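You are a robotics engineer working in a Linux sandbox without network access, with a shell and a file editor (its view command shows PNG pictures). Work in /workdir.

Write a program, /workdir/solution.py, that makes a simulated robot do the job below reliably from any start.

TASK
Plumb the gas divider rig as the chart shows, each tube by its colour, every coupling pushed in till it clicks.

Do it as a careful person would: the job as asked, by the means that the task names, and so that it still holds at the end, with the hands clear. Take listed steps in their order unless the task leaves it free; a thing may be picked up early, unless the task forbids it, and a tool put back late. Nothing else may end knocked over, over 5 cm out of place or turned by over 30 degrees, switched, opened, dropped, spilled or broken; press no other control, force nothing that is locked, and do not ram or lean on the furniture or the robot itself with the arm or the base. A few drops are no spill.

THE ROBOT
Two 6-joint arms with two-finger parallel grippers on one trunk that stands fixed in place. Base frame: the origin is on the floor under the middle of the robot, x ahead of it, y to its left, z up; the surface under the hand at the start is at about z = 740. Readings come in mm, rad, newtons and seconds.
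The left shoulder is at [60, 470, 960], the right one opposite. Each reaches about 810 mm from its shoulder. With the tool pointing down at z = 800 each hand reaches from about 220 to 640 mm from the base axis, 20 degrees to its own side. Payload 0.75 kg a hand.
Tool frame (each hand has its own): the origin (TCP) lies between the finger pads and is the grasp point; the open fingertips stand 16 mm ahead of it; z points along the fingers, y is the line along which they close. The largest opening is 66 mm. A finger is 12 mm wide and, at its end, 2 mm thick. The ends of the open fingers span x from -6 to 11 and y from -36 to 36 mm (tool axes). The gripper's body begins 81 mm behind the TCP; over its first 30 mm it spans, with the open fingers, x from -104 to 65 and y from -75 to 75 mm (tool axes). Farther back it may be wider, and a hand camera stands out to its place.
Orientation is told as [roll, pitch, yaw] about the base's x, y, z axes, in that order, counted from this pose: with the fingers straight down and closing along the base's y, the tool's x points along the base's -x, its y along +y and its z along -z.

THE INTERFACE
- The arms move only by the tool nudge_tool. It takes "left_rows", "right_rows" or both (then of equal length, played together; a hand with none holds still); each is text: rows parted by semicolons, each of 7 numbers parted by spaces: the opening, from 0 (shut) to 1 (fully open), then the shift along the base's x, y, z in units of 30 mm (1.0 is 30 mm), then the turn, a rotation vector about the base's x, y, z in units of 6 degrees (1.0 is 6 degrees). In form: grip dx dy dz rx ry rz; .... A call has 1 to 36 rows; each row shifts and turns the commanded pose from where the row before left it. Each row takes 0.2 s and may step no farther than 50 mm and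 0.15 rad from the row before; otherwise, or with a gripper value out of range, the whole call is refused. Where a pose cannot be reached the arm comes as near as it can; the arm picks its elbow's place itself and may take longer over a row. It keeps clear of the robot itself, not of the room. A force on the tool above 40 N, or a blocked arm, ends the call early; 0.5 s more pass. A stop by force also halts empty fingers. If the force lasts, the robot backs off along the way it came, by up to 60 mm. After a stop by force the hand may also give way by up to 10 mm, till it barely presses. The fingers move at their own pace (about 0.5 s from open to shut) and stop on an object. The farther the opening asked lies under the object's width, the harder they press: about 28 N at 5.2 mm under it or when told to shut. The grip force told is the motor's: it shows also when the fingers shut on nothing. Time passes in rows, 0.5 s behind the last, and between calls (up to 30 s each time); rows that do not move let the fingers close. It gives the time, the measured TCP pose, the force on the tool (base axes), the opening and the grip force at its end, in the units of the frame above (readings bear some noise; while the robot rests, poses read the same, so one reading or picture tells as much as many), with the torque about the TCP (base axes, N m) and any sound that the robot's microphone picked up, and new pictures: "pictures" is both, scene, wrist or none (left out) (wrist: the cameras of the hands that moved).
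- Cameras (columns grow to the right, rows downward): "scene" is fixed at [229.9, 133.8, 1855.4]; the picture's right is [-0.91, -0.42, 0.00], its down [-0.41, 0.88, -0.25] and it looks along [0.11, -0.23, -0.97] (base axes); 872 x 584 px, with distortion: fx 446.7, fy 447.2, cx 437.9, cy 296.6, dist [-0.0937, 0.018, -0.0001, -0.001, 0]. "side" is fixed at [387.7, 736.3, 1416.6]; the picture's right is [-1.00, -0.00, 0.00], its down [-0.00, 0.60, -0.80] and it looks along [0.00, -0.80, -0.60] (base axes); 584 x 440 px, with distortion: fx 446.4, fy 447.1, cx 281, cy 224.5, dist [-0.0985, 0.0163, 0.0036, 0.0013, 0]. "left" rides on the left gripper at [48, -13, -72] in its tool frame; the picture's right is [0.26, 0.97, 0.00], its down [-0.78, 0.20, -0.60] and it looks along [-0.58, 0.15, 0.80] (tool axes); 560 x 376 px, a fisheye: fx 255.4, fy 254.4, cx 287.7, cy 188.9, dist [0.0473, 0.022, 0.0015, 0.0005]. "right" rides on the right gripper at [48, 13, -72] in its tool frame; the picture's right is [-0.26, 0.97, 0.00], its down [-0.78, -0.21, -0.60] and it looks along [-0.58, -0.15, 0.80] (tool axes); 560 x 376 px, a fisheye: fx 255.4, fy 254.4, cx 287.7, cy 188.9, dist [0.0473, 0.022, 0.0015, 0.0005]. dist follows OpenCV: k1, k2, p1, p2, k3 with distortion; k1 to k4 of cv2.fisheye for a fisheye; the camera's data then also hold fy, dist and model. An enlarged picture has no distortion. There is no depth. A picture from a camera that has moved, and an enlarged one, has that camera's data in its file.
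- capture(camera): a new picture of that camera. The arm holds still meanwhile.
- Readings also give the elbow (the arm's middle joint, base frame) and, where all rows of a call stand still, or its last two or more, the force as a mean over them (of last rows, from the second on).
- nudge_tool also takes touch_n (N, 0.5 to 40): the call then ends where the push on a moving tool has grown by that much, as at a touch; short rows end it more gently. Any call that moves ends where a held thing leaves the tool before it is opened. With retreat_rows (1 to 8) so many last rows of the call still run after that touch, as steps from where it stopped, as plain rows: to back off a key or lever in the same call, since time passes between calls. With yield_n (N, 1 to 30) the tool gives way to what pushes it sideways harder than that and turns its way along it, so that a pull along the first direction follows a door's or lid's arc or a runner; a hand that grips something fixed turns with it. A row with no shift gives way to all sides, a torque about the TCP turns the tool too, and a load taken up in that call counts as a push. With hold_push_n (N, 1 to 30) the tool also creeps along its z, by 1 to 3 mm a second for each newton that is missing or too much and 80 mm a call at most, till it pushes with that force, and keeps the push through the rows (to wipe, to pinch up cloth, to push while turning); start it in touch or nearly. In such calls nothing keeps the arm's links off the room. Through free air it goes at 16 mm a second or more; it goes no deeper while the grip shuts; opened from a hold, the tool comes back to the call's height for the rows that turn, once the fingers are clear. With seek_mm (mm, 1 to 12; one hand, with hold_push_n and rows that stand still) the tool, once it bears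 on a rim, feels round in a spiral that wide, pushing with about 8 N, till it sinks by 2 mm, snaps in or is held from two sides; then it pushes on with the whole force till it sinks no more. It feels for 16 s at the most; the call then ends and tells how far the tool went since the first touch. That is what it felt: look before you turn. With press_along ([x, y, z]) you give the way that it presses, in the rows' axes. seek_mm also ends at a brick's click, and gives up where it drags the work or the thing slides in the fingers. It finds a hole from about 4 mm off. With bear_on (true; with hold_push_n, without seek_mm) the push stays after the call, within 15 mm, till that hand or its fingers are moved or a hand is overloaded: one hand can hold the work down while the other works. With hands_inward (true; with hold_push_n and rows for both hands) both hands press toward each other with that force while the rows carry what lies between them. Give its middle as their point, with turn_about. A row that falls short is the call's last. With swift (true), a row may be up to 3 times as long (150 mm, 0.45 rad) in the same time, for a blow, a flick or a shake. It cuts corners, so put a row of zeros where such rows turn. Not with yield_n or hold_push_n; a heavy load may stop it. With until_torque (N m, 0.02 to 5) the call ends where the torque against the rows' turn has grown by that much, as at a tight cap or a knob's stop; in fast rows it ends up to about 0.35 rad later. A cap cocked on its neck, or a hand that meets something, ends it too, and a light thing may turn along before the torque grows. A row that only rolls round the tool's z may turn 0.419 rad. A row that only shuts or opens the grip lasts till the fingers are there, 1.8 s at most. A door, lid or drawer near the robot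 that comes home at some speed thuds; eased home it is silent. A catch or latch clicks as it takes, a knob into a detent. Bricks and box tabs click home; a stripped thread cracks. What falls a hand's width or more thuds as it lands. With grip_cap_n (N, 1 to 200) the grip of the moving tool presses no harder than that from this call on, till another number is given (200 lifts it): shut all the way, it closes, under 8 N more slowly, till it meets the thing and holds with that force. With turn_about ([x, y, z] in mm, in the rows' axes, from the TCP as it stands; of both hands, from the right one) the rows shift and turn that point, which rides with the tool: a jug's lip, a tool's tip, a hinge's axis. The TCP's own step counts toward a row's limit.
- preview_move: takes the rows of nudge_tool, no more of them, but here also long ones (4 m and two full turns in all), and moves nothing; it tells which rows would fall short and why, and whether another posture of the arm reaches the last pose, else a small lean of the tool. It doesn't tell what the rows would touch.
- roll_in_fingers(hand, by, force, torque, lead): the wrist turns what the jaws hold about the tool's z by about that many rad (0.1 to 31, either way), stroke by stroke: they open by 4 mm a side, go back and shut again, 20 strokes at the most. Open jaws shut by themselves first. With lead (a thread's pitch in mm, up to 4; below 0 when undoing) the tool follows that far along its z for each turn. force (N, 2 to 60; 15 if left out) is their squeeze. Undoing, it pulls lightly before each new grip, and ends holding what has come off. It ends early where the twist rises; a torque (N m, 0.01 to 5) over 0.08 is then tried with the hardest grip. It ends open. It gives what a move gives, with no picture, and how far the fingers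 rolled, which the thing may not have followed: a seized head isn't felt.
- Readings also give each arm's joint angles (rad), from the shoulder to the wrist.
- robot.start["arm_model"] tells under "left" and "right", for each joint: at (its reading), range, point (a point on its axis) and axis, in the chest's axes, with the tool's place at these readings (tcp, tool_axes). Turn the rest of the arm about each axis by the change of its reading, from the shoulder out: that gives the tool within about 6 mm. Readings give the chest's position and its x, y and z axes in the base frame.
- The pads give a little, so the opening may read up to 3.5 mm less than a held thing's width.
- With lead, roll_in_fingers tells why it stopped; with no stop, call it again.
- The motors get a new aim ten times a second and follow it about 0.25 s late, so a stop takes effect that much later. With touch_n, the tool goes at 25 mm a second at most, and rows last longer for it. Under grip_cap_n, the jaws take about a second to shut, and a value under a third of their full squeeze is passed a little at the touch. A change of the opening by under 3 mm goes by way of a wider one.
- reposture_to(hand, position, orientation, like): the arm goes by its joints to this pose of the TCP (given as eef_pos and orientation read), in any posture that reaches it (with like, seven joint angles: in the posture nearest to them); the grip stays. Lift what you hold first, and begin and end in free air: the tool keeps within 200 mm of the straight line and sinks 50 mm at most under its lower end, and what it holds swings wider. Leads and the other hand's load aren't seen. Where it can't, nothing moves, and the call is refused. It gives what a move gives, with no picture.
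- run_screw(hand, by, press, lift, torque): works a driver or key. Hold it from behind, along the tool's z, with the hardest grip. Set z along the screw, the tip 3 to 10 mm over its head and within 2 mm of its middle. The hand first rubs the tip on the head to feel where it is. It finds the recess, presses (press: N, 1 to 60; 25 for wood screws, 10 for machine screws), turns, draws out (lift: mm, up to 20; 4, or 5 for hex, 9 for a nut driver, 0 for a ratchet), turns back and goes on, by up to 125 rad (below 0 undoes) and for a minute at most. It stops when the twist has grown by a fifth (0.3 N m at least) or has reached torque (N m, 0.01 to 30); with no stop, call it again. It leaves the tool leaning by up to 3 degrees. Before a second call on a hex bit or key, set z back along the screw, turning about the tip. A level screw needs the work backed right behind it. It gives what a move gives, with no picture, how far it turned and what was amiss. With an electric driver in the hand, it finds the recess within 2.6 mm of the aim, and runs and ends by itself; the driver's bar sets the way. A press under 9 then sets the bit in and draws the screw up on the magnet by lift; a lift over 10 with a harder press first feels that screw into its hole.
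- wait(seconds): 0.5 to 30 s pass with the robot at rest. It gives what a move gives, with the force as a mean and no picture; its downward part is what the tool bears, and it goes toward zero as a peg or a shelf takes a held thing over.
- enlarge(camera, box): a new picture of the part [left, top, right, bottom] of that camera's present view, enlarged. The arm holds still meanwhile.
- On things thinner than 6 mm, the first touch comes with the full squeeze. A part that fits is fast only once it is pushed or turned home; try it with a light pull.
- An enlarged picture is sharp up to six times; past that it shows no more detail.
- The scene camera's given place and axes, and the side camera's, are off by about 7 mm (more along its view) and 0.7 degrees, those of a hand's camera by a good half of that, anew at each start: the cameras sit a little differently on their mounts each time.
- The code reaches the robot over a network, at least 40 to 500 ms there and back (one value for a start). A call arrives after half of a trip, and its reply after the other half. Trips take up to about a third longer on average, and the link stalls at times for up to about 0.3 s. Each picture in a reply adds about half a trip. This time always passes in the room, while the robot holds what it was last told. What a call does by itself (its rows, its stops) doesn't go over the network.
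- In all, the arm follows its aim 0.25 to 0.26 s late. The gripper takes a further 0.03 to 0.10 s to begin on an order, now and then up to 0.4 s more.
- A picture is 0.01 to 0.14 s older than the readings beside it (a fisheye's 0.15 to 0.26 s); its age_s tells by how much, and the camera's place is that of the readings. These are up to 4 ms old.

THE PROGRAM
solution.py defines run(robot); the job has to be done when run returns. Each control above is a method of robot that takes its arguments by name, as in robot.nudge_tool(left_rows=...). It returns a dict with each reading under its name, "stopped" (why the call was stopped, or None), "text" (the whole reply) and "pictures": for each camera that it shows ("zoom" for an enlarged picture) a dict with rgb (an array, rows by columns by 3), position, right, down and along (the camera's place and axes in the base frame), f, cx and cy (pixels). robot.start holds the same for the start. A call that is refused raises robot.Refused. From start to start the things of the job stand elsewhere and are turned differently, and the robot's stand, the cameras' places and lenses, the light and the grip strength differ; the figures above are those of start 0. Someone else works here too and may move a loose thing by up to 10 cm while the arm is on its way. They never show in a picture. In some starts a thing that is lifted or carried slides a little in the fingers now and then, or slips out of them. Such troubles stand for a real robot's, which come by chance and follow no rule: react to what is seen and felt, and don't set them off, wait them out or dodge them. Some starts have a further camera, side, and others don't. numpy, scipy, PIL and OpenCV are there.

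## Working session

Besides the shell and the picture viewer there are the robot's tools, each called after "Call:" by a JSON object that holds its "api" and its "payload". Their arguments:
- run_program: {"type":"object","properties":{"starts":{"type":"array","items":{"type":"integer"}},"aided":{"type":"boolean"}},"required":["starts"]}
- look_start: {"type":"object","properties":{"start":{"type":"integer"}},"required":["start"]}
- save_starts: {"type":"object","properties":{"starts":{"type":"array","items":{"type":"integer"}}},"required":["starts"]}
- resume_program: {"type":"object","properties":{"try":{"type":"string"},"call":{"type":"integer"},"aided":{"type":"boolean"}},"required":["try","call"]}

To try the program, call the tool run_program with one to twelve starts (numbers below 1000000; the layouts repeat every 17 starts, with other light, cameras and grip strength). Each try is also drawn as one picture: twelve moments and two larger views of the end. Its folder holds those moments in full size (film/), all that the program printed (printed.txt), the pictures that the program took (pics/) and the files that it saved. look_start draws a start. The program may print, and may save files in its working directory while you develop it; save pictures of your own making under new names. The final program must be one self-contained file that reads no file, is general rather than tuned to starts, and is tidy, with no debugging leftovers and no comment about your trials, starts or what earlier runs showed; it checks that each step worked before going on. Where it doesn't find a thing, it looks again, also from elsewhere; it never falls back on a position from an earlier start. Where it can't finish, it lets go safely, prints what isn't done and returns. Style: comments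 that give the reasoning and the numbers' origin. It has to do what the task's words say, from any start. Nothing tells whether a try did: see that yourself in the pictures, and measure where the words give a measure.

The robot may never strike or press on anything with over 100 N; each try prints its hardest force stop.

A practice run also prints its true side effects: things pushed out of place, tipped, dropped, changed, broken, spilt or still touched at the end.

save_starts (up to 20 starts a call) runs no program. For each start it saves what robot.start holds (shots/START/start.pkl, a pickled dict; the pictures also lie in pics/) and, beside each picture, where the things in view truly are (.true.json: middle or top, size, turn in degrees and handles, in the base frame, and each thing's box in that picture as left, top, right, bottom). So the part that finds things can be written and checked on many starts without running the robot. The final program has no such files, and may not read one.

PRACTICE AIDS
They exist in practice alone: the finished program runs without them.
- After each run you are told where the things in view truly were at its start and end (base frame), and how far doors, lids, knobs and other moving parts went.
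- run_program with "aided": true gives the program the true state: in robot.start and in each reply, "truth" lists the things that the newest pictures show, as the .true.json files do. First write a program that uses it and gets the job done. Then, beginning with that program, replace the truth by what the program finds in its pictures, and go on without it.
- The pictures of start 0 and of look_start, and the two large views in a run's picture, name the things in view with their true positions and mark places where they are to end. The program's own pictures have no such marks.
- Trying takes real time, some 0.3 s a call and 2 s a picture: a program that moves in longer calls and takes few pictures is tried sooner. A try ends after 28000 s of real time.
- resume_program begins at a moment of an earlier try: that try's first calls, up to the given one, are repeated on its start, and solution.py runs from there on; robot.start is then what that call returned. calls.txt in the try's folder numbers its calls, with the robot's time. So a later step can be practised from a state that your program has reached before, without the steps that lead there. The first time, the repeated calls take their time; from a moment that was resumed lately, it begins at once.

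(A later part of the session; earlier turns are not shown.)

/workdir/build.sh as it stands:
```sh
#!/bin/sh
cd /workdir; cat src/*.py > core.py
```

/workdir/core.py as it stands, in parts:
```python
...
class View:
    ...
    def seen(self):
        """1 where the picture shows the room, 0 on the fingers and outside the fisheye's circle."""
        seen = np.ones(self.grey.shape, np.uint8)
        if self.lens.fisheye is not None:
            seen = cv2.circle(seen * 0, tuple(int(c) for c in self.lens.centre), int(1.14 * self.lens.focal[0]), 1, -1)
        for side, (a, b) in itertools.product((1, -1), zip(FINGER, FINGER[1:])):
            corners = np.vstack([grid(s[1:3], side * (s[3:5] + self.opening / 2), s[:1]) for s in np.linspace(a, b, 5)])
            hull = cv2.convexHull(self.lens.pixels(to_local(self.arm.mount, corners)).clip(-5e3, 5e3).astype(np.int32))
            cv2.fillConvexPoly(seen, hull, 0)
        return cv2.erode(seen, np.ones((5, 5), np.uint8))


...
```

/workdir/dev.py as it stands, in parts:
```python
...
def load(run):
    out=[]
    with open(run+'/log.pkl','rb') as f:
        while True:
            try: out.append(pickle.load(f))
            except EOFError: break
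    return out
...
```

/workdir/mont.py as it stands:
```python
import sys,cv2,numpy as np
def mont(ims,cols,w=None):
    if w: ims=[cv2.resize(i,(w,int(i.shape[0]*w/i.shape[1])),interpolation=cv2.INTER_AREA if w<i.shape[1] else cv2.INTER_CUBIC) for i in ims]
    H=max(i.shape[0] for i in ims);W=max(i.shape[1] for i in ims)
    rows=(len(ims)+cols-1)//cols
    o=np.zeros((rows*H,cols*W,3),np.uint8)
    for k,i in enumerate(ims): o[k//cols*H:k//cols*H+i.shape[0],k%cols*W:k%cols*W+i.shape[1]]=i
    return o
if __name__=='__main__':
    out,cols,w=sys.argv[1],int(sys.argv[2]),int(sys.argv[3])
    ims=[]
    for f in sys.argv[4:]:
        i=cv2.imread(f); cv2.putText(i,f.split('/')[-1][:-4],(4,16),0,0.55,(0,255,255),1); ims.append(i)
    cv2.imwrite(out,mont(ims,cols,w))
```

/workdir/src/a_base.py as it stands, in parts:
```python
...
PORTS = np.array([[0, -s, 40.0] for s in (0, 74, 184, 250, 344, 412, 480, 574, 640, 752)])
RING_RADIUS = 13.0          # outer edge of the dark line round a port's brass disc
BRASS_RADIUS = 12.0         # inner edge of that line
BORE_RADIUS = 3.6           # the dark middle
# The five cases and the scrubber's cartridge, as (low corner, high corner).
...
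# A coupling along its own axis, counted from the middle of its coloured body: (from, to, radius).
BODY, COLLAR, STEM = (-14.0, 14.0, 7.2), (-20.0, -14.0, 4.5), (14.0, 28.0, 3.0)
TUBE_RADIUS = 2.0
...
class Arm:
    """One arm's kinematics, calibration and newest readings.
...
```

```bash
cd /workdir && cat t1.py t2.py t3.py; cat an3.py; ls runs/006_start3 runs/006_start3/pics; ls shots/1 shots/1/pics; cat runs/006_start3/calls.txt | cut -c1-200 | head -20
```

```text
from off import *
import time
for s in ():
    st=pickle.load(open(f'shots/{s}/start.pkl','rb'))
    for h in('left','right'):
        a=Arm(h,st);v=View(a,st['pictures'][h]);t=time.time();m,f=fit_mount(v);print(s,h,m[0]-a.told_mount[0],f,round(time.time()-t,2),a.pose[0]-st[h+'_eef_pos'],np.degrees(a.angles))
st,lg,P=pics('runs/007_start15');arms={h:Arm(h,st) for h in('left','right')};a=arms['left'];a.offsets=np.radians([-1.3,-.3,.5,1.6,-1.3,-2.])
V=[mkview(arms,p) for p in P if p[1]=='left'];ims=[]
for v in V[:4]:m,f=fit_mount(v);print(v.n,m[0],f)
a.mount=fit_mount(V[2])[0]
for v in V:
    v.place();im=show(v);sn=v.seen();im[sn==0]=im[sn==0]*.7+[40,0,0]
    if v.n>=16:
        po=lambda x:(to_world(v.tool,x[:3]),v.tool[1]@held_pose(x)[1])
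        ol=coupling_outline(v,po,np.ones_like(sn));x,f=fit_outline(ol,v.tint(47),np.r_[PAD+[-2,0,1],30*DEG,0],np.array([4,.4,3,8*DEG,1.5*DEG]),v.scale(v.tool[0])*np.array([3,1.5,.8,.5]),.04)
        dots(im,ol(x)[0](x));C=po(x)
        print(v.n,x[:3],x[3:]/DEG,f.mean().round(2),'tip',to_world(C,X*28),end=' ')
        if v.n>20:
            p,k=fit_port(v,np.array([512,257.5,780]),np.eye(3),lambda px:part_in_sight(v,C,px,[(-20,14.5,7.5),(14,28.5,3.5)])>=0);print('port',p,k,end='')
            an=np.linspace(0,6.28,30)
            for r in(13,12,3.6):dots(im,v.project(p+np.c_[an*0,np.cos(an),np.sin(an)]*r),(0,255,0))
        print()
    elif v.n>1:
        ol=coupling_outline(v,lying_pose,sn);x,f=fit_outline(ol,v.tint(47),np.r_[436,129,747,-5*DEG,0],np.array([5,5,2,8*DEG,3*DEG]),v.scale(np.r_[436,129,747])*np.array([3,1.5,.8,.5]),.04)
        dots(im,ol(x)[0](x));print(v.n,x[:3],x[3:]/DEG,f.mean())
    ims.append(im)
cv2.imwrite('v/a.png',mont([ims[i] for i in(1,3,8)],3))
from off import *
st,lg,P=pics('runs/005_start9');arms={h:Arm(h,st) for h in('left','right')};a=arms['right'];a.mount=fit_mount(View(a,st['pictures']['right']))[0];a.offsets=np.radians([-.7,-.6,.7,3.3,-1,-3.5])
v=mkview(arms,[p for p in P if p[3].endswith('076_zoom.png')][0]);ims=[]
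for px,hue in(((441,122),215),((277,258),275),((120,160),215)):
    c=v.at_height(np.array(px),747);ol=coupling_outline(v,lying_pose,v.seen())
    x,f=fit_outline(ol,v.tint(hue),np.r_[c,-5*DEG,0],np.array([5,5,8,8*DEG,.5*DEG]),v.scale(c)*np.array([3,1.5,.8,.5]),.04);print(x[:3],x[3:]/DEG,f.mean())
    G=grid(np.arange(-30,35,.05),np.arange(-9,9,.05),[0]);uv=v.project(to_world(lying_pose(x),G)).reshape(1300,360,2).transpose(1,0,2).astype(np.float32)
    im=cv2.remap(show(v),uv[...,0].copy(),uv[...,1].copy(),2)
    for s in range(-30,35):cv2.line(im,((s+30)*20,180),((s+30)*20,180+(20 if s%5==0 else 6)),(255,255,255))
    for s in range(-9,9):
        for x0 in(250,600,1000):cv2.line(im,(x0,(s+9)*20),(x0+(20 if s%5==0 else 6),(s+9)*20),(0,0,255))
    ims.append(im)
cv2.imwrite('v/a.png',mont(ims[:2],1))
from off import *
st,lg,P=pics('runs/007_start15');arms={h:Arm(h,st) for h in('left','right')};a=arms['left'];a.offsets=np.radians([-1.3,-.3,.5,1.6,-1.3,-2.])
V=[mkview(arms,p) for p in P if p[1]=='left'];a.mount=fit_mount(V[2])[0]
for v in V:v.place()
for r,rc in itertools.product((7.0,7.15,7.3),(4.4,4.5,4.6)):
    core.BODY=(-14,14,r);core.COLLAR=(-20,-14,rc);print(r,rc,end=' ')
    for v in V[2:5]:
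        ol=coupling_outline(v,lying_pose,v.seen());x,f=fit_outline(ol,v.tint(47),np.r_[436,129,747,-5*DEG,0],np.array([5,5,5,8*DEG,5*DEG]),v.scale(np.r_[436,129,747])*np.array([3,1.5,.8,.5]),.04)
        print(x[:3].round(1),(x[3:]/DEG).round(1),f.mean().round(2),end='')
    v=V[6];po=lambda x:(to_world(v.tool,x[:3]),v.tool[1]@held_pose(x)[1])
    ol=coupling_outline(v,po,v.seen()*0+1);x,f=fit_outline(ol,v.tint(47),np.r_[PAD+[-2,0,1],30*DEG,0],np.array([4,.4,3,8*DEG,1.5*DEG]),v.scale(v.tool[0])*np.array([3,1.5,.8,.5]),.04);print(x[:3].round(1),(x[3:]/DEG).round(1),f.mean().round(2))
v=V[2]
for y in(148,82):
    p,k=fit_port(v,np.array([512.5,y,780]),np.eye(3),lambda px:np.zeros(len(px),bool));print(p,k)
    an=np.linspace(0,6.28,90);rr=np.arange(0,15,.25)
    print(np.array([np.nanmean(sample(v.rgb[...,0],v.project(p+np.c_[an*0,np.cos(an),np.sin(an)]*r))) for r in rr]).round()[8:].astype(int))
ims=[]
for v in(V[1],V[9]):
    im=show(v);sn=v.seen();cv2.drawContours(im,cv2.findContours(sn,1,1)[0],-1,(255,128,0),1);ims.append(im)
G=grid([512.5],257-np.arange(-14,14,.05),780-np.arange(-14,14,.05));uv=v.project(G).reshape(560,560,2).transpose(1,0,2).astype(np.float32);im=cv2.remap(show(v),uv[...,0].copy(),uv[...,1].copy(),2)
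for s in range(0,560,20):cv2.line(im,(s,280),(s,286),(255,255,255));cv2.line(im,(280,s),(286,s),(255,255,255))
cv2.imwrite('v/a.png',mont(ims+[im],3))
from vis import *
import sys
from scipy.optimize import least_squares
np.set_printoptions(suppress=True,linewidth=200,precision=1)
def views(run):
    lg=load(run);fs=sorted(glob.glob(run+'/pics/*.png'));out=[]
    pics=[(f,json.load(open(f[:-4]+'.json'))) for f in fs];k=0
    for n,name,kw,r in lg:
        for c,p in r['pictures'].items():
            for i,(f,j) in enumerate(pics):
                if f.endswith(c+'.png') and np.allclose(j['position'],p['position'],atol=.01) and abs(j['f']-p['f'])<.01:
                    out.append((n,c,kw,r,f));pics.pop(i);break
    return lg,out
if __name__=='__main__':
  run=sys.argv[1];lg,vs=views(run);st=lg[0][3]
  T={}
  for l in lg:
    for t in l[3].get('truth',[]):
        if 'coupling' in t['name']:
            a=np.radians(t['yaw']+90);T[(t['name'].split()[0],tuple(t['centre']))]=np.array(t['centre'])-4*np.array([np.cos(a),np.sin(a),0])
  K={h:Kin(st,h) for h in('left','right')}
  V=[];P=[]
  for n,c,kw,r,f in vs:
    if c not in K:continue
    v=View(loadpic(f));v.h=c;v.tp,v.tR=pose(r,c);v.q=K[c].ik(v.tp,v.tR,np.array(r[c+'_joint angles'])[J6]);v.J=K[c].fk(v.q,True)[2];v.n=n
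    v.o=[]
    for col,uv in bodies(v):
        X=v.onz(uv,747);k=min((k for k in T if k[0]==col),key=lambda k:np.linalg.norm(T[k]-X))
        if np.linalg.norm(T[k]-X)<35:v.o.append((T[k],uv))
    v.e=[np.array(e[0]) for e in ports(v)]
    P+=[v.onz(e,780) for e in v.e];V.append(v)
  P=np.array(P);P=P[(abs(P[:,0]-570)<90)&(abs(P[:,1])<600)]
  from scipy.cluster.hierarchy import fclusterdata
  lab=fclusterdata(P*[.3,1,0],10,'maxclust',method='average');C=np.array(sorted([np.median(P[lab==l],0) for l in set(lab)],key=lambda p:-p[1]))
  for v in V:
    v.po=[]
    for e in v.e:
        d=np.linalg.norm(v.project(C)-e,axis=1)
        if d.min()<20:v.po.append((d.argmin(),e))
  def cam(v,x,mode):
    a=x[30+12*(v.h=='right'):][:12];e=v.J@(a[:6]/57.3);i=V.index(v)
    if mode: e=e+x[54+6*i:][:6]*[1,1,1,1/57.3,1/57.3,1/57.3]
    Q=rotm(e[3:]);return v.tp+e[:3]+Q@(v.p-v.tp+v.tR@a[6:9]),Q@v.R@rotm(a[9:]/57.3),e
  def res(x,mode,pri=True):
    C=x[:30].reshape(-1,3);r=[]
    for v in V:
        p,R,_=cam(v,x,mode);X=[o[0] for o in v.o]+[C[o[0]] for o in v.po]
        if X:r.append(((v.pix((np.array(X)-p)@R)-np.array([o[1] for o in v.o+v.po]))/np.array([.9]*len(v.o)+[.3]*len(v.po))[:,None]).ravel())
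    if pri: r+=[x[30:54]/np.tile([3]*6+[3]*3+[.4]*3,2),x[54:]/np.tile([4]*3+[1.5]*3,(len(x)-54)//6)]
    return np.concatenate(r)
  s=least_squares(res,np.r_[C.ravel(),np.zeros(24)],args=(0,),loss='soft_l1',max_nfev=25)
  print('joint offsets only: med res',np.median(abs(res(s.x,0,False))));print(s.x[:30].reshape(-1,3).T);print(s.x[30:].reshape(2,12))
  s=least_squares(res,np.r_[s.x,np.zeros(6*len(V))],args=(1,),loss='soft_l1',max_nfev=12)
  print('free: med res',np.median(abs(res(s.x,1,False))));C=s.x[:30].reshape(-1,3);print(C.T,np.linalg.norm(np.diff(C,axis=0),axis=1));print(s.x[30:54].reshape(2,12))
  for i,v in enumerate(V):
    if len(v.o)+len(v.po)>=7:
        e=cam(v,s.x,1)[2];print(v.n,v.h,np.degrees(v.q).round(),len(v.o),len(v.po),'tot',e[:3],np.degrees(e[3:]),'own',s.x[54+6*i:][:6])
runs/006_start3:
calls.txt
dbg.txt
film
film.png
log.pkl
pics
printed.txt
solution.py

runs/006_start3/pics:
000_left.json
000_left.png
000_right.json
000_right.png
000_scene.json
000_scene.png
000_side.json
000_side.png
004_left.json
004_left.png
005_left.json
005_left.png
006_left.json
006_left.png
008_left.json
008_left.png
009_left.json
009_left.png
011_left.json
011_left.png
014_right.json
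014_right.png
015_right.json
015_right.png
016_right.json
016_right.png
018_right.json
018_right.png
019_right.json
019_right.png
021_right.json
021_right.png
shots/1:
pics
start.pkl

shots/1/pics:
000_left.json
000_left.png
000_left.true.json
000_right.json
000_right.png
000_right.true.json
000_scene.json
000_scene.png
000_scene.true.json
000_side.json
000_side.png
000_side.true.json
1 3.3 s nudge_tool
2 5.6 s nudge_tool
3 7.5 s nudge_tool
4 9.9 s nudge_tool
5 12.2 s nudge_tool
6 15.4 s nudge_tool
7 18.0 s nudge_tool
8 20.4 s nudge_tool
9 23.8 s nudge_tool
10 25.4 s nudge_tool
11 27.8 s nudge_tool
12 30.2 s nudge_tool
13 33.4 s nudge_tool
14 36.0 s nudge_tool
15 38.3 s nudge_tool
16 41.1 s nudge_tool
```

View /workdir/start0/pics/000_scene.png

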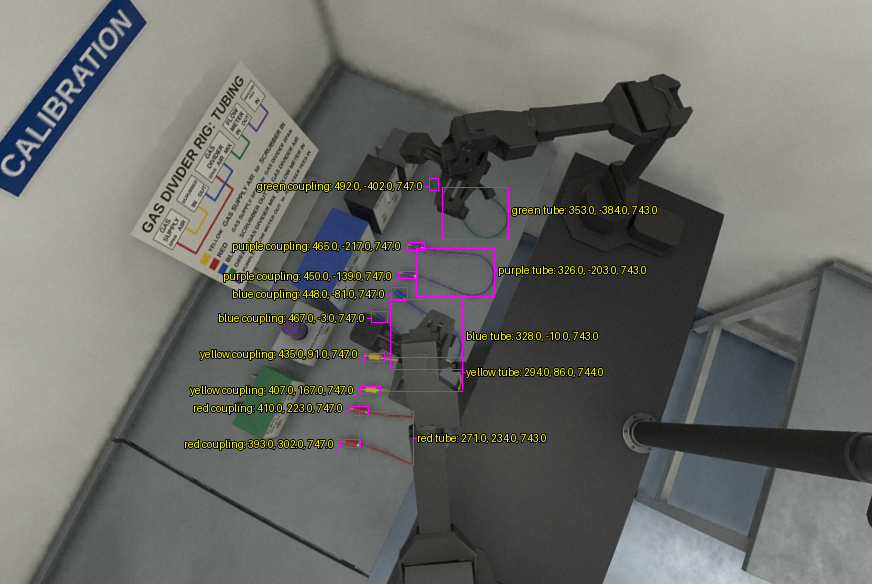

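```bash
cd /workdir && cat runs/006_start3/solution.py; python3 mont.py v/a.png 3 560 runs/006_start3/pics/00[4-9]_left.png runs/006_start3/pics/011_left.png runs/006_start3/pics/01[4-9]_right.png runs/006_start3/pics/021_right.png; cat runs/006_start3/dbg.txt | cut -c1-200; cat shots/1/pics/000_scene.true.json | head -c 2500
```

```text
import sys; sys.path.insert(0,'/workdir')
from dev import *
def run(robot):
    sys.stdout=open('dbg.txt','w')
    robot=Log(robot)
    A={h:Arm(robot,h) for h in('left','right')}
    for h,sg in(('left',1),('right',-1)): A[h].go([330,sg*400,980],toolR(0,10))
    for h,sg,y0 in(('left',1,0),('right',-1,-100)):
        a=A[h]
        for x,y,z,yaw,t in[(330,330,960,0,0),(390,280,850,-25,15),(330,180,950,-30,10),(380,130,850,25,35),(300,50,980,0,10),(380,10,870,-20,25)]:
            a.go([x,y*sg+y0,z],toolR(yaw*sg,t),still=3,pictures='wrist')
        a.go([330,sg*400,980],toolR(0,10))
    sys.stdout.flush()
1 left cmd [330. 400. 980.] err [-1.7  1.7  6.9] [-0.79  0.89 -0.13] F [10.9, -4.2, 2.2] op 66.0 None t 3.3
2 right cmd [ 330. -400.  980.] err [-2.5 -1.  -1.8] [-0.12  0.83  0.27] F [11.1, 4.0, 3.9] op 66.0 None t 5.6
3 left cmd [330. 330. 960.] err [-3.8  4.7  9.9] [-1.09 -0.51 -0.12] F [-8.3, 5.5, -4.3] op 66.0 None t 7.5
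4 left cmd [390. 280. 850.] err [-1.5  3.5 12. ] [-1.33  0.16 -0.38] F [1.7, 0.1, 6.7] op 66.0 None t 9.9
5 left cmd [330. 180. 950.] err [-3.8  5.4 -2.9] [ 0.02  1.61 -0.04] F [1.3, 0.1, -8.4] op 66.0 None t 12.2
6 left cmd [380. 130. 850.] err [-2.5  5.3  7.6] [-0.47 -0.54 -0.65] F [-6.7, 12.4, 2.2] op 66.0 None t 15.4
7 left cmd [300.  50. 980.] err [ 0.3  3.5 -2.9] [0.62 0.32 0.11] F [-2.1, 5.6, -6.3] op 66.0 None t 18.0
8 left cmd [380.  10. 870.] err [-2.   2.3 10.2] [-1.1   0.17 -0.33] F [0.9, -1.4, 4.9] op 66.0 None t 20.4
9 left cmd [330. 400. 980.] err [1.  0.6 8.2] [-1.19  0.32 -0.32] F [11.6, -4.4, 0.9] op 66.0 None t 23.8
10 right cmd [ 330. -430.  960.] err [-4.2 -1.4  1.3] [ 0.29 -0.17  0.  ] F [-9.0, 0.3, -4.2] op 66.0 None t 25.4
11 right cmd [ 390. -380.  850.] err [-2.3 -2.7  4.5] [ 0.72 -0.25 -0.04] F [1.6, -0.3, 5.9] op 66.0 None t 27.8
12 right cmd [ 330. -280.  950.] err [-4.4 -4.1 -7.5] [-0.2   1.37 -0.24] F [1.7, -0.5, -8.7] op 66.0 None t 30.2
13 right cmd [ 380. -230.  850.] err [-4.4 -4.5  0.7] [-0.08 -0.16  0.42] F [-5.3, -9.4, 2.6] op 66.0 None t 33.4
14 right cmd [ 300. -150.  980.] err [ -0.4  -3.2 -11.1] [-1.41  0.43 -0.13] F [-0.1, -1.4, -7.1] op 66.0 None t 36.0
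15 right cmd [ 380. -110.  870.] err [-3.  -1.9  2. ] [ 0.41 -0.07 -0.01] F [-0.1, 2.0, 5.2] op 66.0 None t 38.3
16 right cmd [ 330. -400.  980.] err [-1.9 -0.9 -1.8] [0.11 0.49 0.31] F [9.0, 3.5, -0.8] op 66.0 None t 41.1
{"time_s": 0.0, "things": [{"name": "yellow tube", "centre": [292.0, 6.0, 743.0], "corners": [[213.0, 26.0, 742.0], [232.0, -49.0, 742.0], [408.0, -5.0, 747.0], [388.0, 72.0, 747.0]], "top_z": 747.0, "box": [422, 339, 538, 389]}, {"name": "yellow coupling", "centre": [411.0, 78.0, 747.0], "size": [14.0, 14.0, 48.0], "yaw": -76.0, "tilt": 90, "foot_top_z": [740.0, 754.0], "box": [397, 382, 426, 392]}, {"name": "yellow coupling", "centre": [431.0, 1.0, 747.0], "size": [14.0, 14.0, 48.0], "yaw": -76.0, "tilt": 90, "foot_top_z": [740.0, 754.0], "box": [394, 347, 422, 357]}, {"name": "red tube", "centre": [295.0, 200.0, 743.0], "corners": [[214.0, 208.0, 742.0], [245.0, 136.0, 742.0], [412.0, 206.0, 747.0], [381.0, 280.0, 747.0]], "top_z": 747.0, "box": [397, 423, 534, 501]}, {"name": "red coupling", "centre": [403.0, 289.0, 747.0], "size": [14.0, 14.0, 48.0], "yaw": -67.0, "tilt": 90, "foot_top_z": [740.0, 754.0], "box": [375, 496, 410, 511]}, {"name": "red coupling", "centre": [434.0, 216.0, 747.0], "size": [14.0, 14.0, 48.0], "yaw": -67.0, "tilt": 90, "foot_top_z": [740.0, 754.0], "box": [365, 449, 397, 463]}, {"name": "blue tube", "centre": [331.0, -248.0, 743.0], "corners": [[254.0, -221.0, 742.0], [266.0, -298.0, 742.0], [445.0, -270.0, 747.0], [433.0, -191.0, 747.0]], "top_z": 747.0, "box": [424, 254, 519, 289]}, {"name": "blue coupling", "centre": [457.0, -188.0, 747.0], "size": [14.0, 14.0, 48.0], "yaw": -82.0, "tilt": 90, "foot_top_z": [740.0, 754.0], "box": [400, 280, 424, 287]}, {"name": "blue coupling", "centre": [469.0, -267.0, 747.0], "size":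 [14.0, 14.0, 48.0], "yaw": -82.0, "tilt": 90, "foot_top_z": [740.0, 754.0], "box": [401, 255, 424, 263]}, {"name": "green tube", "centre": [347.0, -443.0, 743.0], "corners": [[269.0, -420.0, 742.0], [286.0, -496.0, 742.0], [463.0, -460.0, 747.0], [446.0, -382.0, 747.0]], "top_z": 747.0, "box": [429, 206, 514, 234]}, {"name": "green coupling", "centre": [470.0, -377.0, 747.0], "size": [14.0, 14.0, 48.0], "yaw": -78.0, "tilt": 90, "foot_top_z": [740.0, 754.0], "box": [410, 227, 431, 233]}, {"name": "green coupling", "centre": [486.0, -455.0, 747.0], "size": [14.0, 14.0, 48.0], "yaw": -78.0, "tilt": 90, "foot_top_z": [740.0, 754.0], "box": [408, 208, 429, 214]}, {"name": "purple tube", "centre": [316.0, -286.0, 744.0], "corners": [[240.0, -254.0, 746.0], [251.0, -331.0, 742.0], [432.0, -312.0, 747.0], [419.0, -234.0, 747.0]], "top_z": 747.0, "box": [433, 246, 526, 279]}, {"name": "purple coupling", "centre": [4
```

View /workdir/v/a.png

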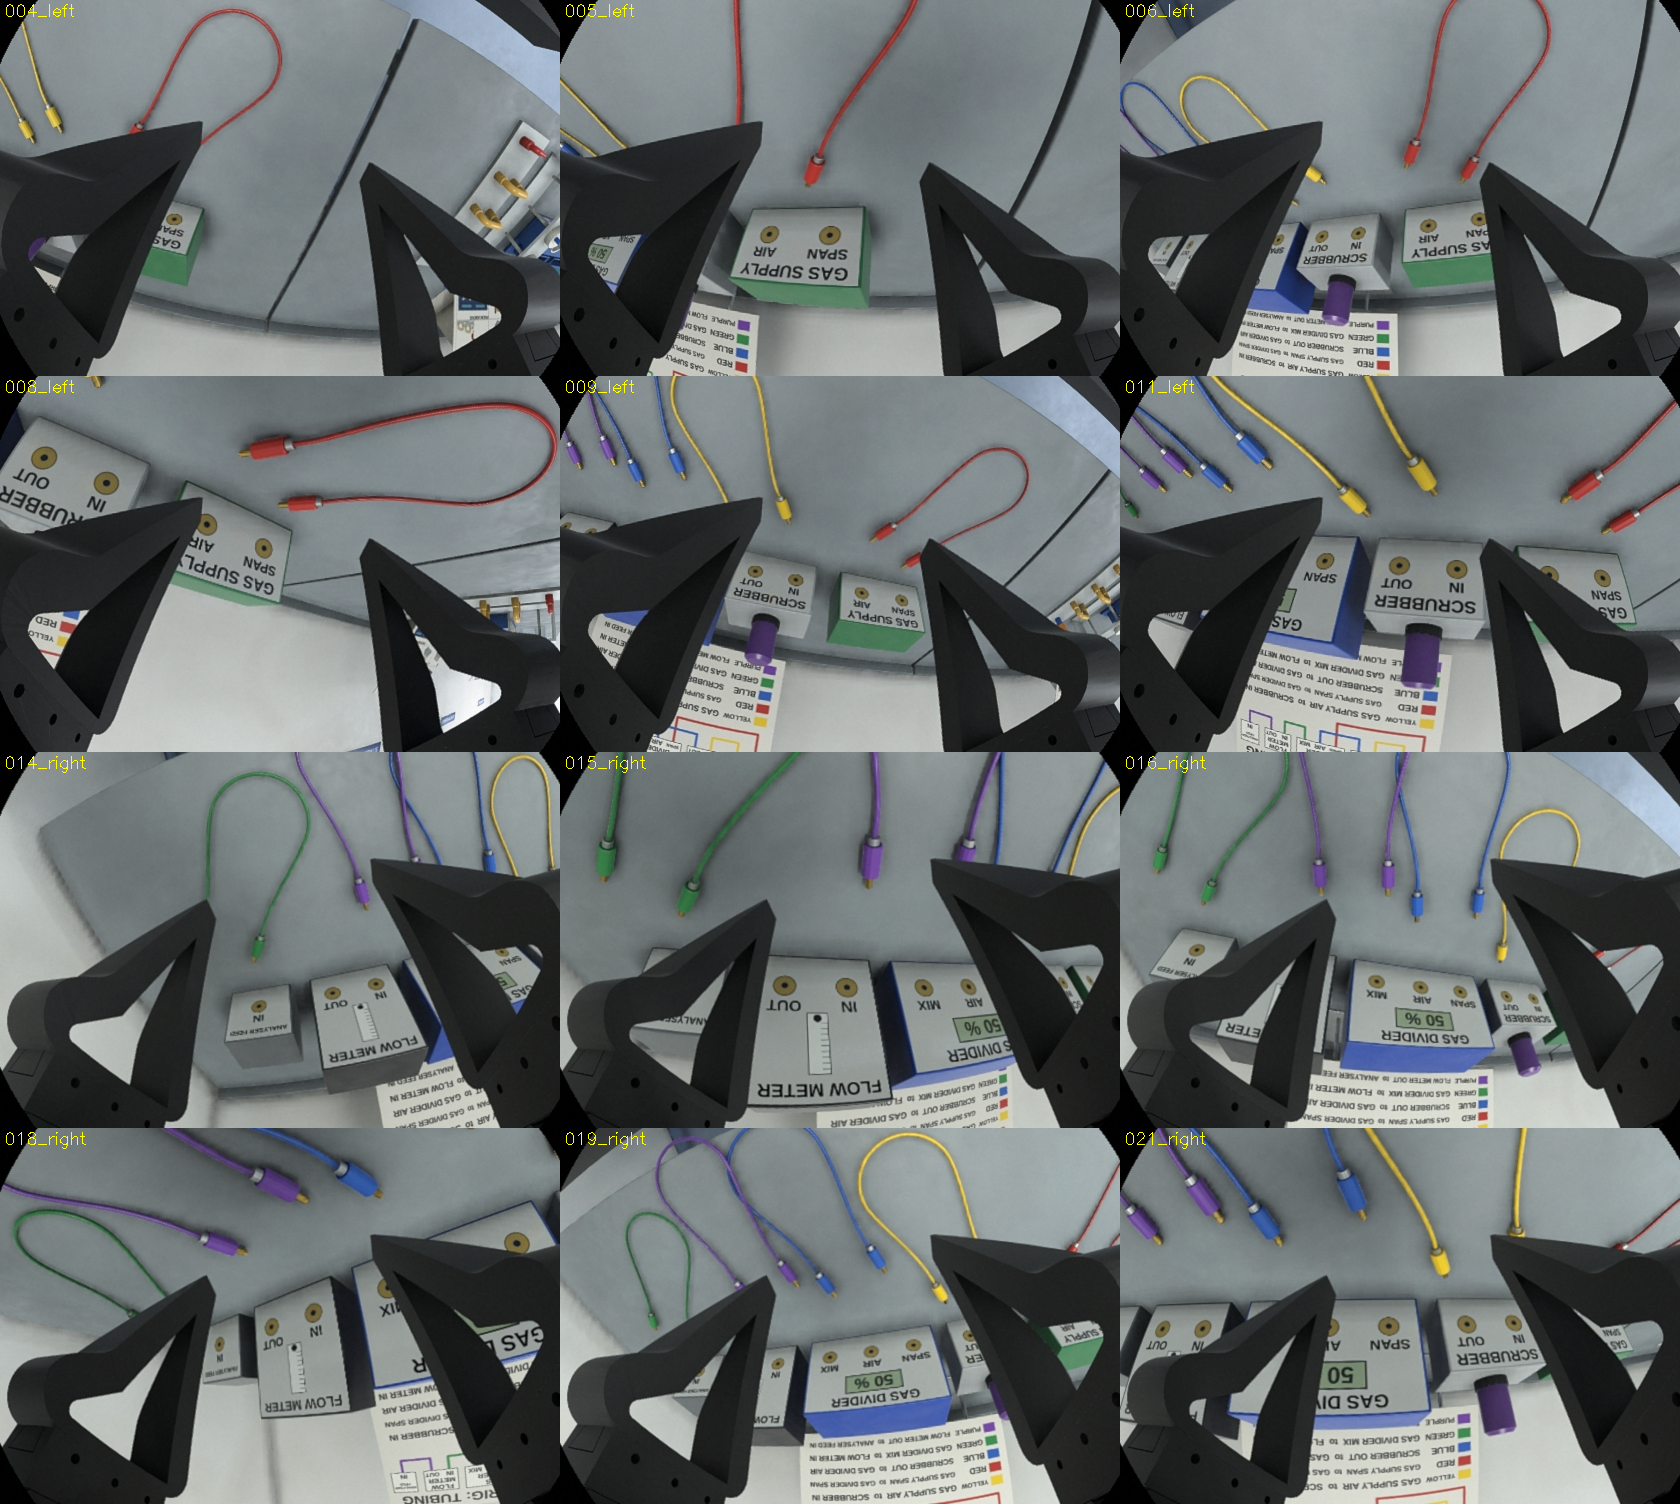

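```bash
cd /workdir && sed -i 's/RING_RADIUS = 13.0 /RING_RADIUS = 12.0 /; s/BRASS_RADIUS = 12.0 /BRASS_RADIUS = 11.0 /; s/BORE_RADIUS = 3.6 /BORE_RADIUS = 3.5 /; s/(-14.0, 14.0, 7.2)/(-14.0, 14.0, 7.3)/' src/a_base.py && sed -i 's/int(1.14 \* self/int(1.18 * self/' src/b_vision.py && ./build.sh && sed -i 's/for r in(13,12,3.6)/for r in(12,11,3.5)/; s/for i in(1,3,8)/for i in(7,8,9)/' t1.py && python3 t1.py; python3 - <<'E'
import pickle,numpy as np
from core import *
st=pickle.load(open('shots/1/start.pkl','rb'))
for h in('left','right'):
    m=st['arm_model'][h];print(np.degrees(m['range']).round(),np.degrees(st[h+'_joint angles']).round(1));a=Arm(h,st);print(np.degrees(a.angles).round(1),a.upper,a.fore,a.hand,a.shoulder)
for s in range(17):
    st=pickle.load(open(f'shots/{s}/start.pkl','rb'));print(s,st['left_eef_pos'],st['right_eef_pos'],np.round(st['pictures']['scene']['position']),st['chest position'])
E
tail -45 runs/007_start15/dbg.txt | cut -c1-220
```

```text
0 [ 45.54 -13.07 -73.43] 1.0
1 [ 45.59 -13.11 -73.71] 0.890625
2 [ 45.59 -13.33 -73.62] 0.90625
6 [ 45.71 -13.27 -74.24] 0.984375
2 [432.98 129.01 747.53] [-5.51 -0.38] 0.9156626506024096
6 [432.66 128.89 748.2 ] [-5.29 -1.08] 0.875
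14 [433.92 128.32 748.67] [-4.34 -4.07] 0.6631578947368421
16 [ 1.73 -0.09 11.36] [34.17 -1.26] 0.52 tip [462.32 126.26 746.56] 
22 [ 2.62 -0.04 11.01] [31.07 -0.08] 0.68 tip [467.4  257.13 778.05] port [512.  257.5 780. ] 0
27 [ 2.7  -0.07 10.85] [31.18 -0.13] 0.67 tip [488.62 259.07 777.83] port [512.72 256.94 779.44] 31
32 [ 2.62 -0.03 11.  ] [31.07 -0.21] 0.73 tip [499.55 256.   780.43] port [511.88 256.25 780.18] 38
37 [ 2.66 -0.03 10.92] [31.05 -0.29] 0.68 tip [503.38 258.25 777.17] port [511.72 256.5  779.73] 42
42 [ 2.64 -0.01 10.96] [31.04 -0.34] 0.68 tip [505.27 257.19 778.91] port [511.85 256.37 779.99] 37
46 [ 2.62 -0.   10.98] [30.99 -0.35] 0.69 tip [511.78 255.58 783.29] port [511.3  255.94 780.33] 49
50 [ 2.65  0.03 11.07] [32.44 -0.62] 0.69 tip [520.26 256.   780.14] port [511.65 255.81 780.33] 37
[[-175.  175.]
 [-104.   70.]
 [   0.    0.]
 [   2.  178.]
 [-175.  175.]
 [-105.  126.]
 [-175.  175.]] [ 54.8  31.7   0.   49.    0.  100.3  54.6]
[-54.7  43.   37.6   0.  100.4 -54.7] 305.87260419985313 299.92247331602215 199.72548660599128 [ 60.1 470.2 959.9]
[[-175.  175.]
 [-104.   70.]
 [   0.    0.]
 [   2.  178.]
 [-175.  175.]
 [-105.  126.]
 [-175.  175.]] [ 4.930e+01  1.800e+00  0.000e+00  7.480e+01 -1.000e-01  1.038e+02
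  4.920e+01]
[ 4.930e+01  1.300e+01  6.360e+01 -1.000e-01  1.038e+02  4.920e+01] 305.88280435487053 299.99414994296137 199.7065096585487 [  60.1 -469.8  959.9]
0 [279.4, 79.2, 1095.3] [347.6, -232.6, 1086.7] [ 230.  134. 1855.] [-0.0, 0.1, 959.9]
1 [349.5, 61.0, 1033.0] [294.7, -197.5, 1127.7] [ 294.  661. 1467.] [0.1, 0.2, 959.9]
2 [349.9, 56.1, 1033.6] [290.8, -203.2, 1123.8] [ 346.  588. 1547.] [-0.1, 0.1, 959.9]
3 [290.1, -13.5, 1033.1] [317.1, -273.5, 1152.6] [ 325.  599. 1488.] [-0.2, 0.1, 960.0]
4 [330.1, 127.9, 1034.5] [309.8, -171.3, 1056.4] [ 334.  791. 1451.] [0.0, 0.1, 960.2]
5 [335.9, 112.6, 1034.1] [287.9, -206.6, 1143.1] [  73.  975. 1645.] [-0.0, 0.1, 960.2]
6 [349.9, 55.2, 1034.0] [381.9, -268.1, 1077.1] [ 505.  596. 1604.] [0.0, 0.0, 960.0]
7 [351.9, 42.7, 1032.8] [323.9, -309.5, 1069.5] [ 439.  715. 1441.] [0.1, 0.0, 960.1]
8 [353.0, 32.3, 1032.6] [365.0, -310.8, 1059.1] [ 602.  505. 1629.] [0.0, 0.0, 960.1]
9 [348.8, 63.8, 1033.9] [341.7, -241.5, 1098.9] [ 419.  721. 1412.] [-0.0, -0.0, 960.1]
10 [333.1, 119.0, 1035.0] [312.2, -167.7, 1085.5] [ 570.  565. 1627.] [0.2, -0.0, 960.0]
11 [283.2, 62.5, 1077.4] [427.8, -317.4, 1035.1] [ 100. 1018. 2181.] [-0.1, -0.1, 960.0]
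12 [285.8, 51.5, 1067.0] [282.5, -214.6, 1129.1] [ 222.  698. 1523.] [-0.1, -0.0, 960.1]
13 [350.8, 47.6, 1032.7] [308.0, -283.5, 1113.8] [ 278.  698. 1417.] [0.1, 0.2, 959.9]
14 [286.6, 46.6, 1095.1] [343.1, -289.7, 1085.7] [ 298.  624. 1590.] [0.0, -0.1, 960.0]
15 [339.1, 103.5, 1033.7] [359.0, -214.3, 1035.5] [-218.  459. 1483.] [-0.1, 0.1, 960.0]
16 [348.2, 66.0, 1033.4] [310.1, -171.4, 1109.9] [ 295.  745. 1434.] [-0.0, -0.1, 960.1]
20 left at [438.6 258.1 791.3] F [-1.9, 1.0, 5.6] op 13.0 24.0 None t 20.6 []
     err [0.8 0.6 1. ] [-0.  -0.4  0.2]
21 left at [436.3 257.2 789.7] F [-5.7, 4.5, 5.6] op 13.0 24.5 None t 21.7 []
     err [-1.5 -0.3 -0.6] [-0.1  0.5 -0.2]
[{'name': 'yellow coupling', 'centre': [445.0, 258.0, 778.0], 'size': [14.0, 14.0, 48.0], 'yaw': -90.0, 'tilt': 89, 'foot_top_z': [771.0, 785.0]}, {'name': 'yellow coupling', 'centre': [407.0, 54.0, 747.0], 'size': [14.0
23 left at [455.5 259.4 787.6] F [-11.5, 6.6, 3.8] op 13.0 24.1 None t 22.9 []
     err [-2.2  1.9 -2.7] [ 0.3  0.4 -0.2]
24 left at [459.7 257.  790.7] F [-4.6, 5.2, -4.8] op 13.0 24.0 None t 23.9 []
     err [ 1.9 -0.5  0.3] [-0.3  0.1  0.6]
25 left at [458.1 256.4 790.3] F [9.8, -7.2, -7.3] op 13.0 24.2 None t 24.9 []
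     err [ 0.3 -1.1 -0. ] [ 0.1 -0.1 -0.3]
26 left at [457.6 258.9 789.2] F [9.6, -6.5, -6.9] op 13.0 24.0 None t 26.0 []
     err [-0.2  1.4 -1.1] [0.1 0.1 0.2]
[{'name': 'yellow coupling', 'centre': [467.0, 261.0, 778.0], 'size': [14.0, 14.0, 48.0], 'yaw': -90.0, 'tilt': 90, 'foot_top_z': [771.0, 785.0]}, {'name': 'yellow coupling', 'centre': [410.0, 53.0, 747.0], 'size': [14.0
28 left at [468.5 257.9 792. ] F [-12.4, 6.6, 3.3] op 13.0 23.7 None t 27.2 []
     err [0.7 0.4 1.7] [ 0.1 -0.3 -0.3]
29 left at [468.1 257.8 791.3] F [-5.6, 5.3, 4.2] op 13.0 23.7 None t 28.2 []
     err [0.3 0.3 1. ] [-0.2 -0.2  0.4]
30 left at [467.1 257.  790.8] F [-7.4, 6.5, 4.8] op 13.0 24.5 None t 29.3 []
     err [-0.7 -0.5  0.4] [ 0.   0.1 -0. ]
31 left at [468.3 256.2 791.6] F [-2.9, 0.8, 5.1] op 13.0 24.1 None t 30.3 []
     err [ 0.5 -1.3  1.3] [ 0.1 -0.3 -0.5]
[{'name': 'yellow coupling', 'centre': [477.0, 258.0, 780.0], 'size': [14.0, 14.0, 48.0], 'yaw': -91.0, 'tilt': 90, 'foot_top_z': [773.0, 787.0]}, {'name': 'yellow coupling', 'centre': [411.0, 53.0, 747.0], 'size': [14.0
33 left at [471.6 257.6 788.5] F [-11.8, 7.4, 3.7] op 13.0 24.0 None t 31.5 []
     err [-2.2  0.1 -1.8] [ 0.2  0.5 -0. ]
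34 left at [474.7 257.7 789.9] F [-4.1, 1.5, -2.3] op 13.0 23.8 None t 32.5 []
     err [ 0.9  0.2 -0.4] [-0.1 -0.2  0.1]
35 left at [474.3 257.5 790. ] F [-3.3, 4.3, -5.4] op 13.0 24.0 None t 33.5 []
     err [ 0.5 -0.  -0.3] [-0.1  0.1  0.2]
36 left at [472.3 258.1 788.6] F [12.5, -6.9, -7.5] op 13.0 23.6 None t 34.6 []
     err [-1.5  0.6 -1.7] [-0.   0.3  0.1]
[{'name': 'yellow coupling', 'centre': [481.0, 260.0, 777.0], 'size': [14.0, 14.0, 48.0], 'yaw': -90.0, 'tilt': 90, 'foot_top_z': [770.0, 784.0]}, {'name': 'yellow coupling', 'centre': [412.0, 52.0, 747.0], 'size': [14.0
40 left at [471.6 257.5 788.6] F [-4.8, 2.7, -4.5] op 13.0 24.2 None t 36.4 []
41 left at [474.1 257.2 790.4] F [-6.3, 2.2, -2.5] op 13.0 24.3 None t 37.6 []
[{'name': 'yellow coupling', 'centre': [483.0, 259.0, 779.0], 'size': [14.0, 14.0, 48.0], 'yaw': -90.0, 'tilt': 90, 'foot_top_z': [772.0, 786.0]}, {'name': 'yellow coupling', 'centre': [412.0, 52.0, 747.0], 'size': [14.0
43 left at [477.8 256.5 792.9] F [-7.3, 4.9, -1.8] op 13.0 23.7 None t 39.0 []
44 left at [480.3 255.8 794.7] F [-11.6, 7.8, -0.5] op 13.0 24.0 None t 40.2 []
45 left at [480.6 255.6 794.7] F [-21.2, 8.7, 3.3] op 13.0 24.4 None t 41.5 []
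[{'name': 'yellow coupling', 'centre': [490.0, 257.0, 783.0], 'size': [14.0, 14.0, 48.0], 'yaw': -90.0, 'tilt': 90, 'foot_top_z': [776.0, 790.0]}, {'name': 'yellow coupling', 'centre': [412.0, 52.0, 747.0], 'size': [14.0
47 left at [481.9 255.3 793.2] F [-21.2, 9.6, 2.4] op 13.0 24.0 None t 42.9 []
48 left at [486.7 255.9 792.9] F [-17.1, 8.1, 0.0] op 13.0 24.0 None t 44.3 []
49 left at [489.1 255.7 792.5] F [-22.1, 9.7, 4.9] op 13.0 24.0 None t 45.5 []
[{'name': 'yellow coupling', 'centre': [498.0, 258.0, 781.0], 'size': [14.0, 14.0, 48.0], 'yaw': -90.0, 'tilt': 88, 'foot_top_z': [773.0, 788.0]}, {'name': 'yellow coupling', 'centre': [414.0, 51.0, 747.0], 'size': [14.0
51 left at [491.  255.6 792.2] F [-23.2, 10.4, 5.0] op 13.0 24.4 None t 46.9 []
52 left at [493.8 255.5 792.1] F [-24.3, 11.0, 3.6] op 13.0 23.8 None t 48.1 ['heard: snap']
```

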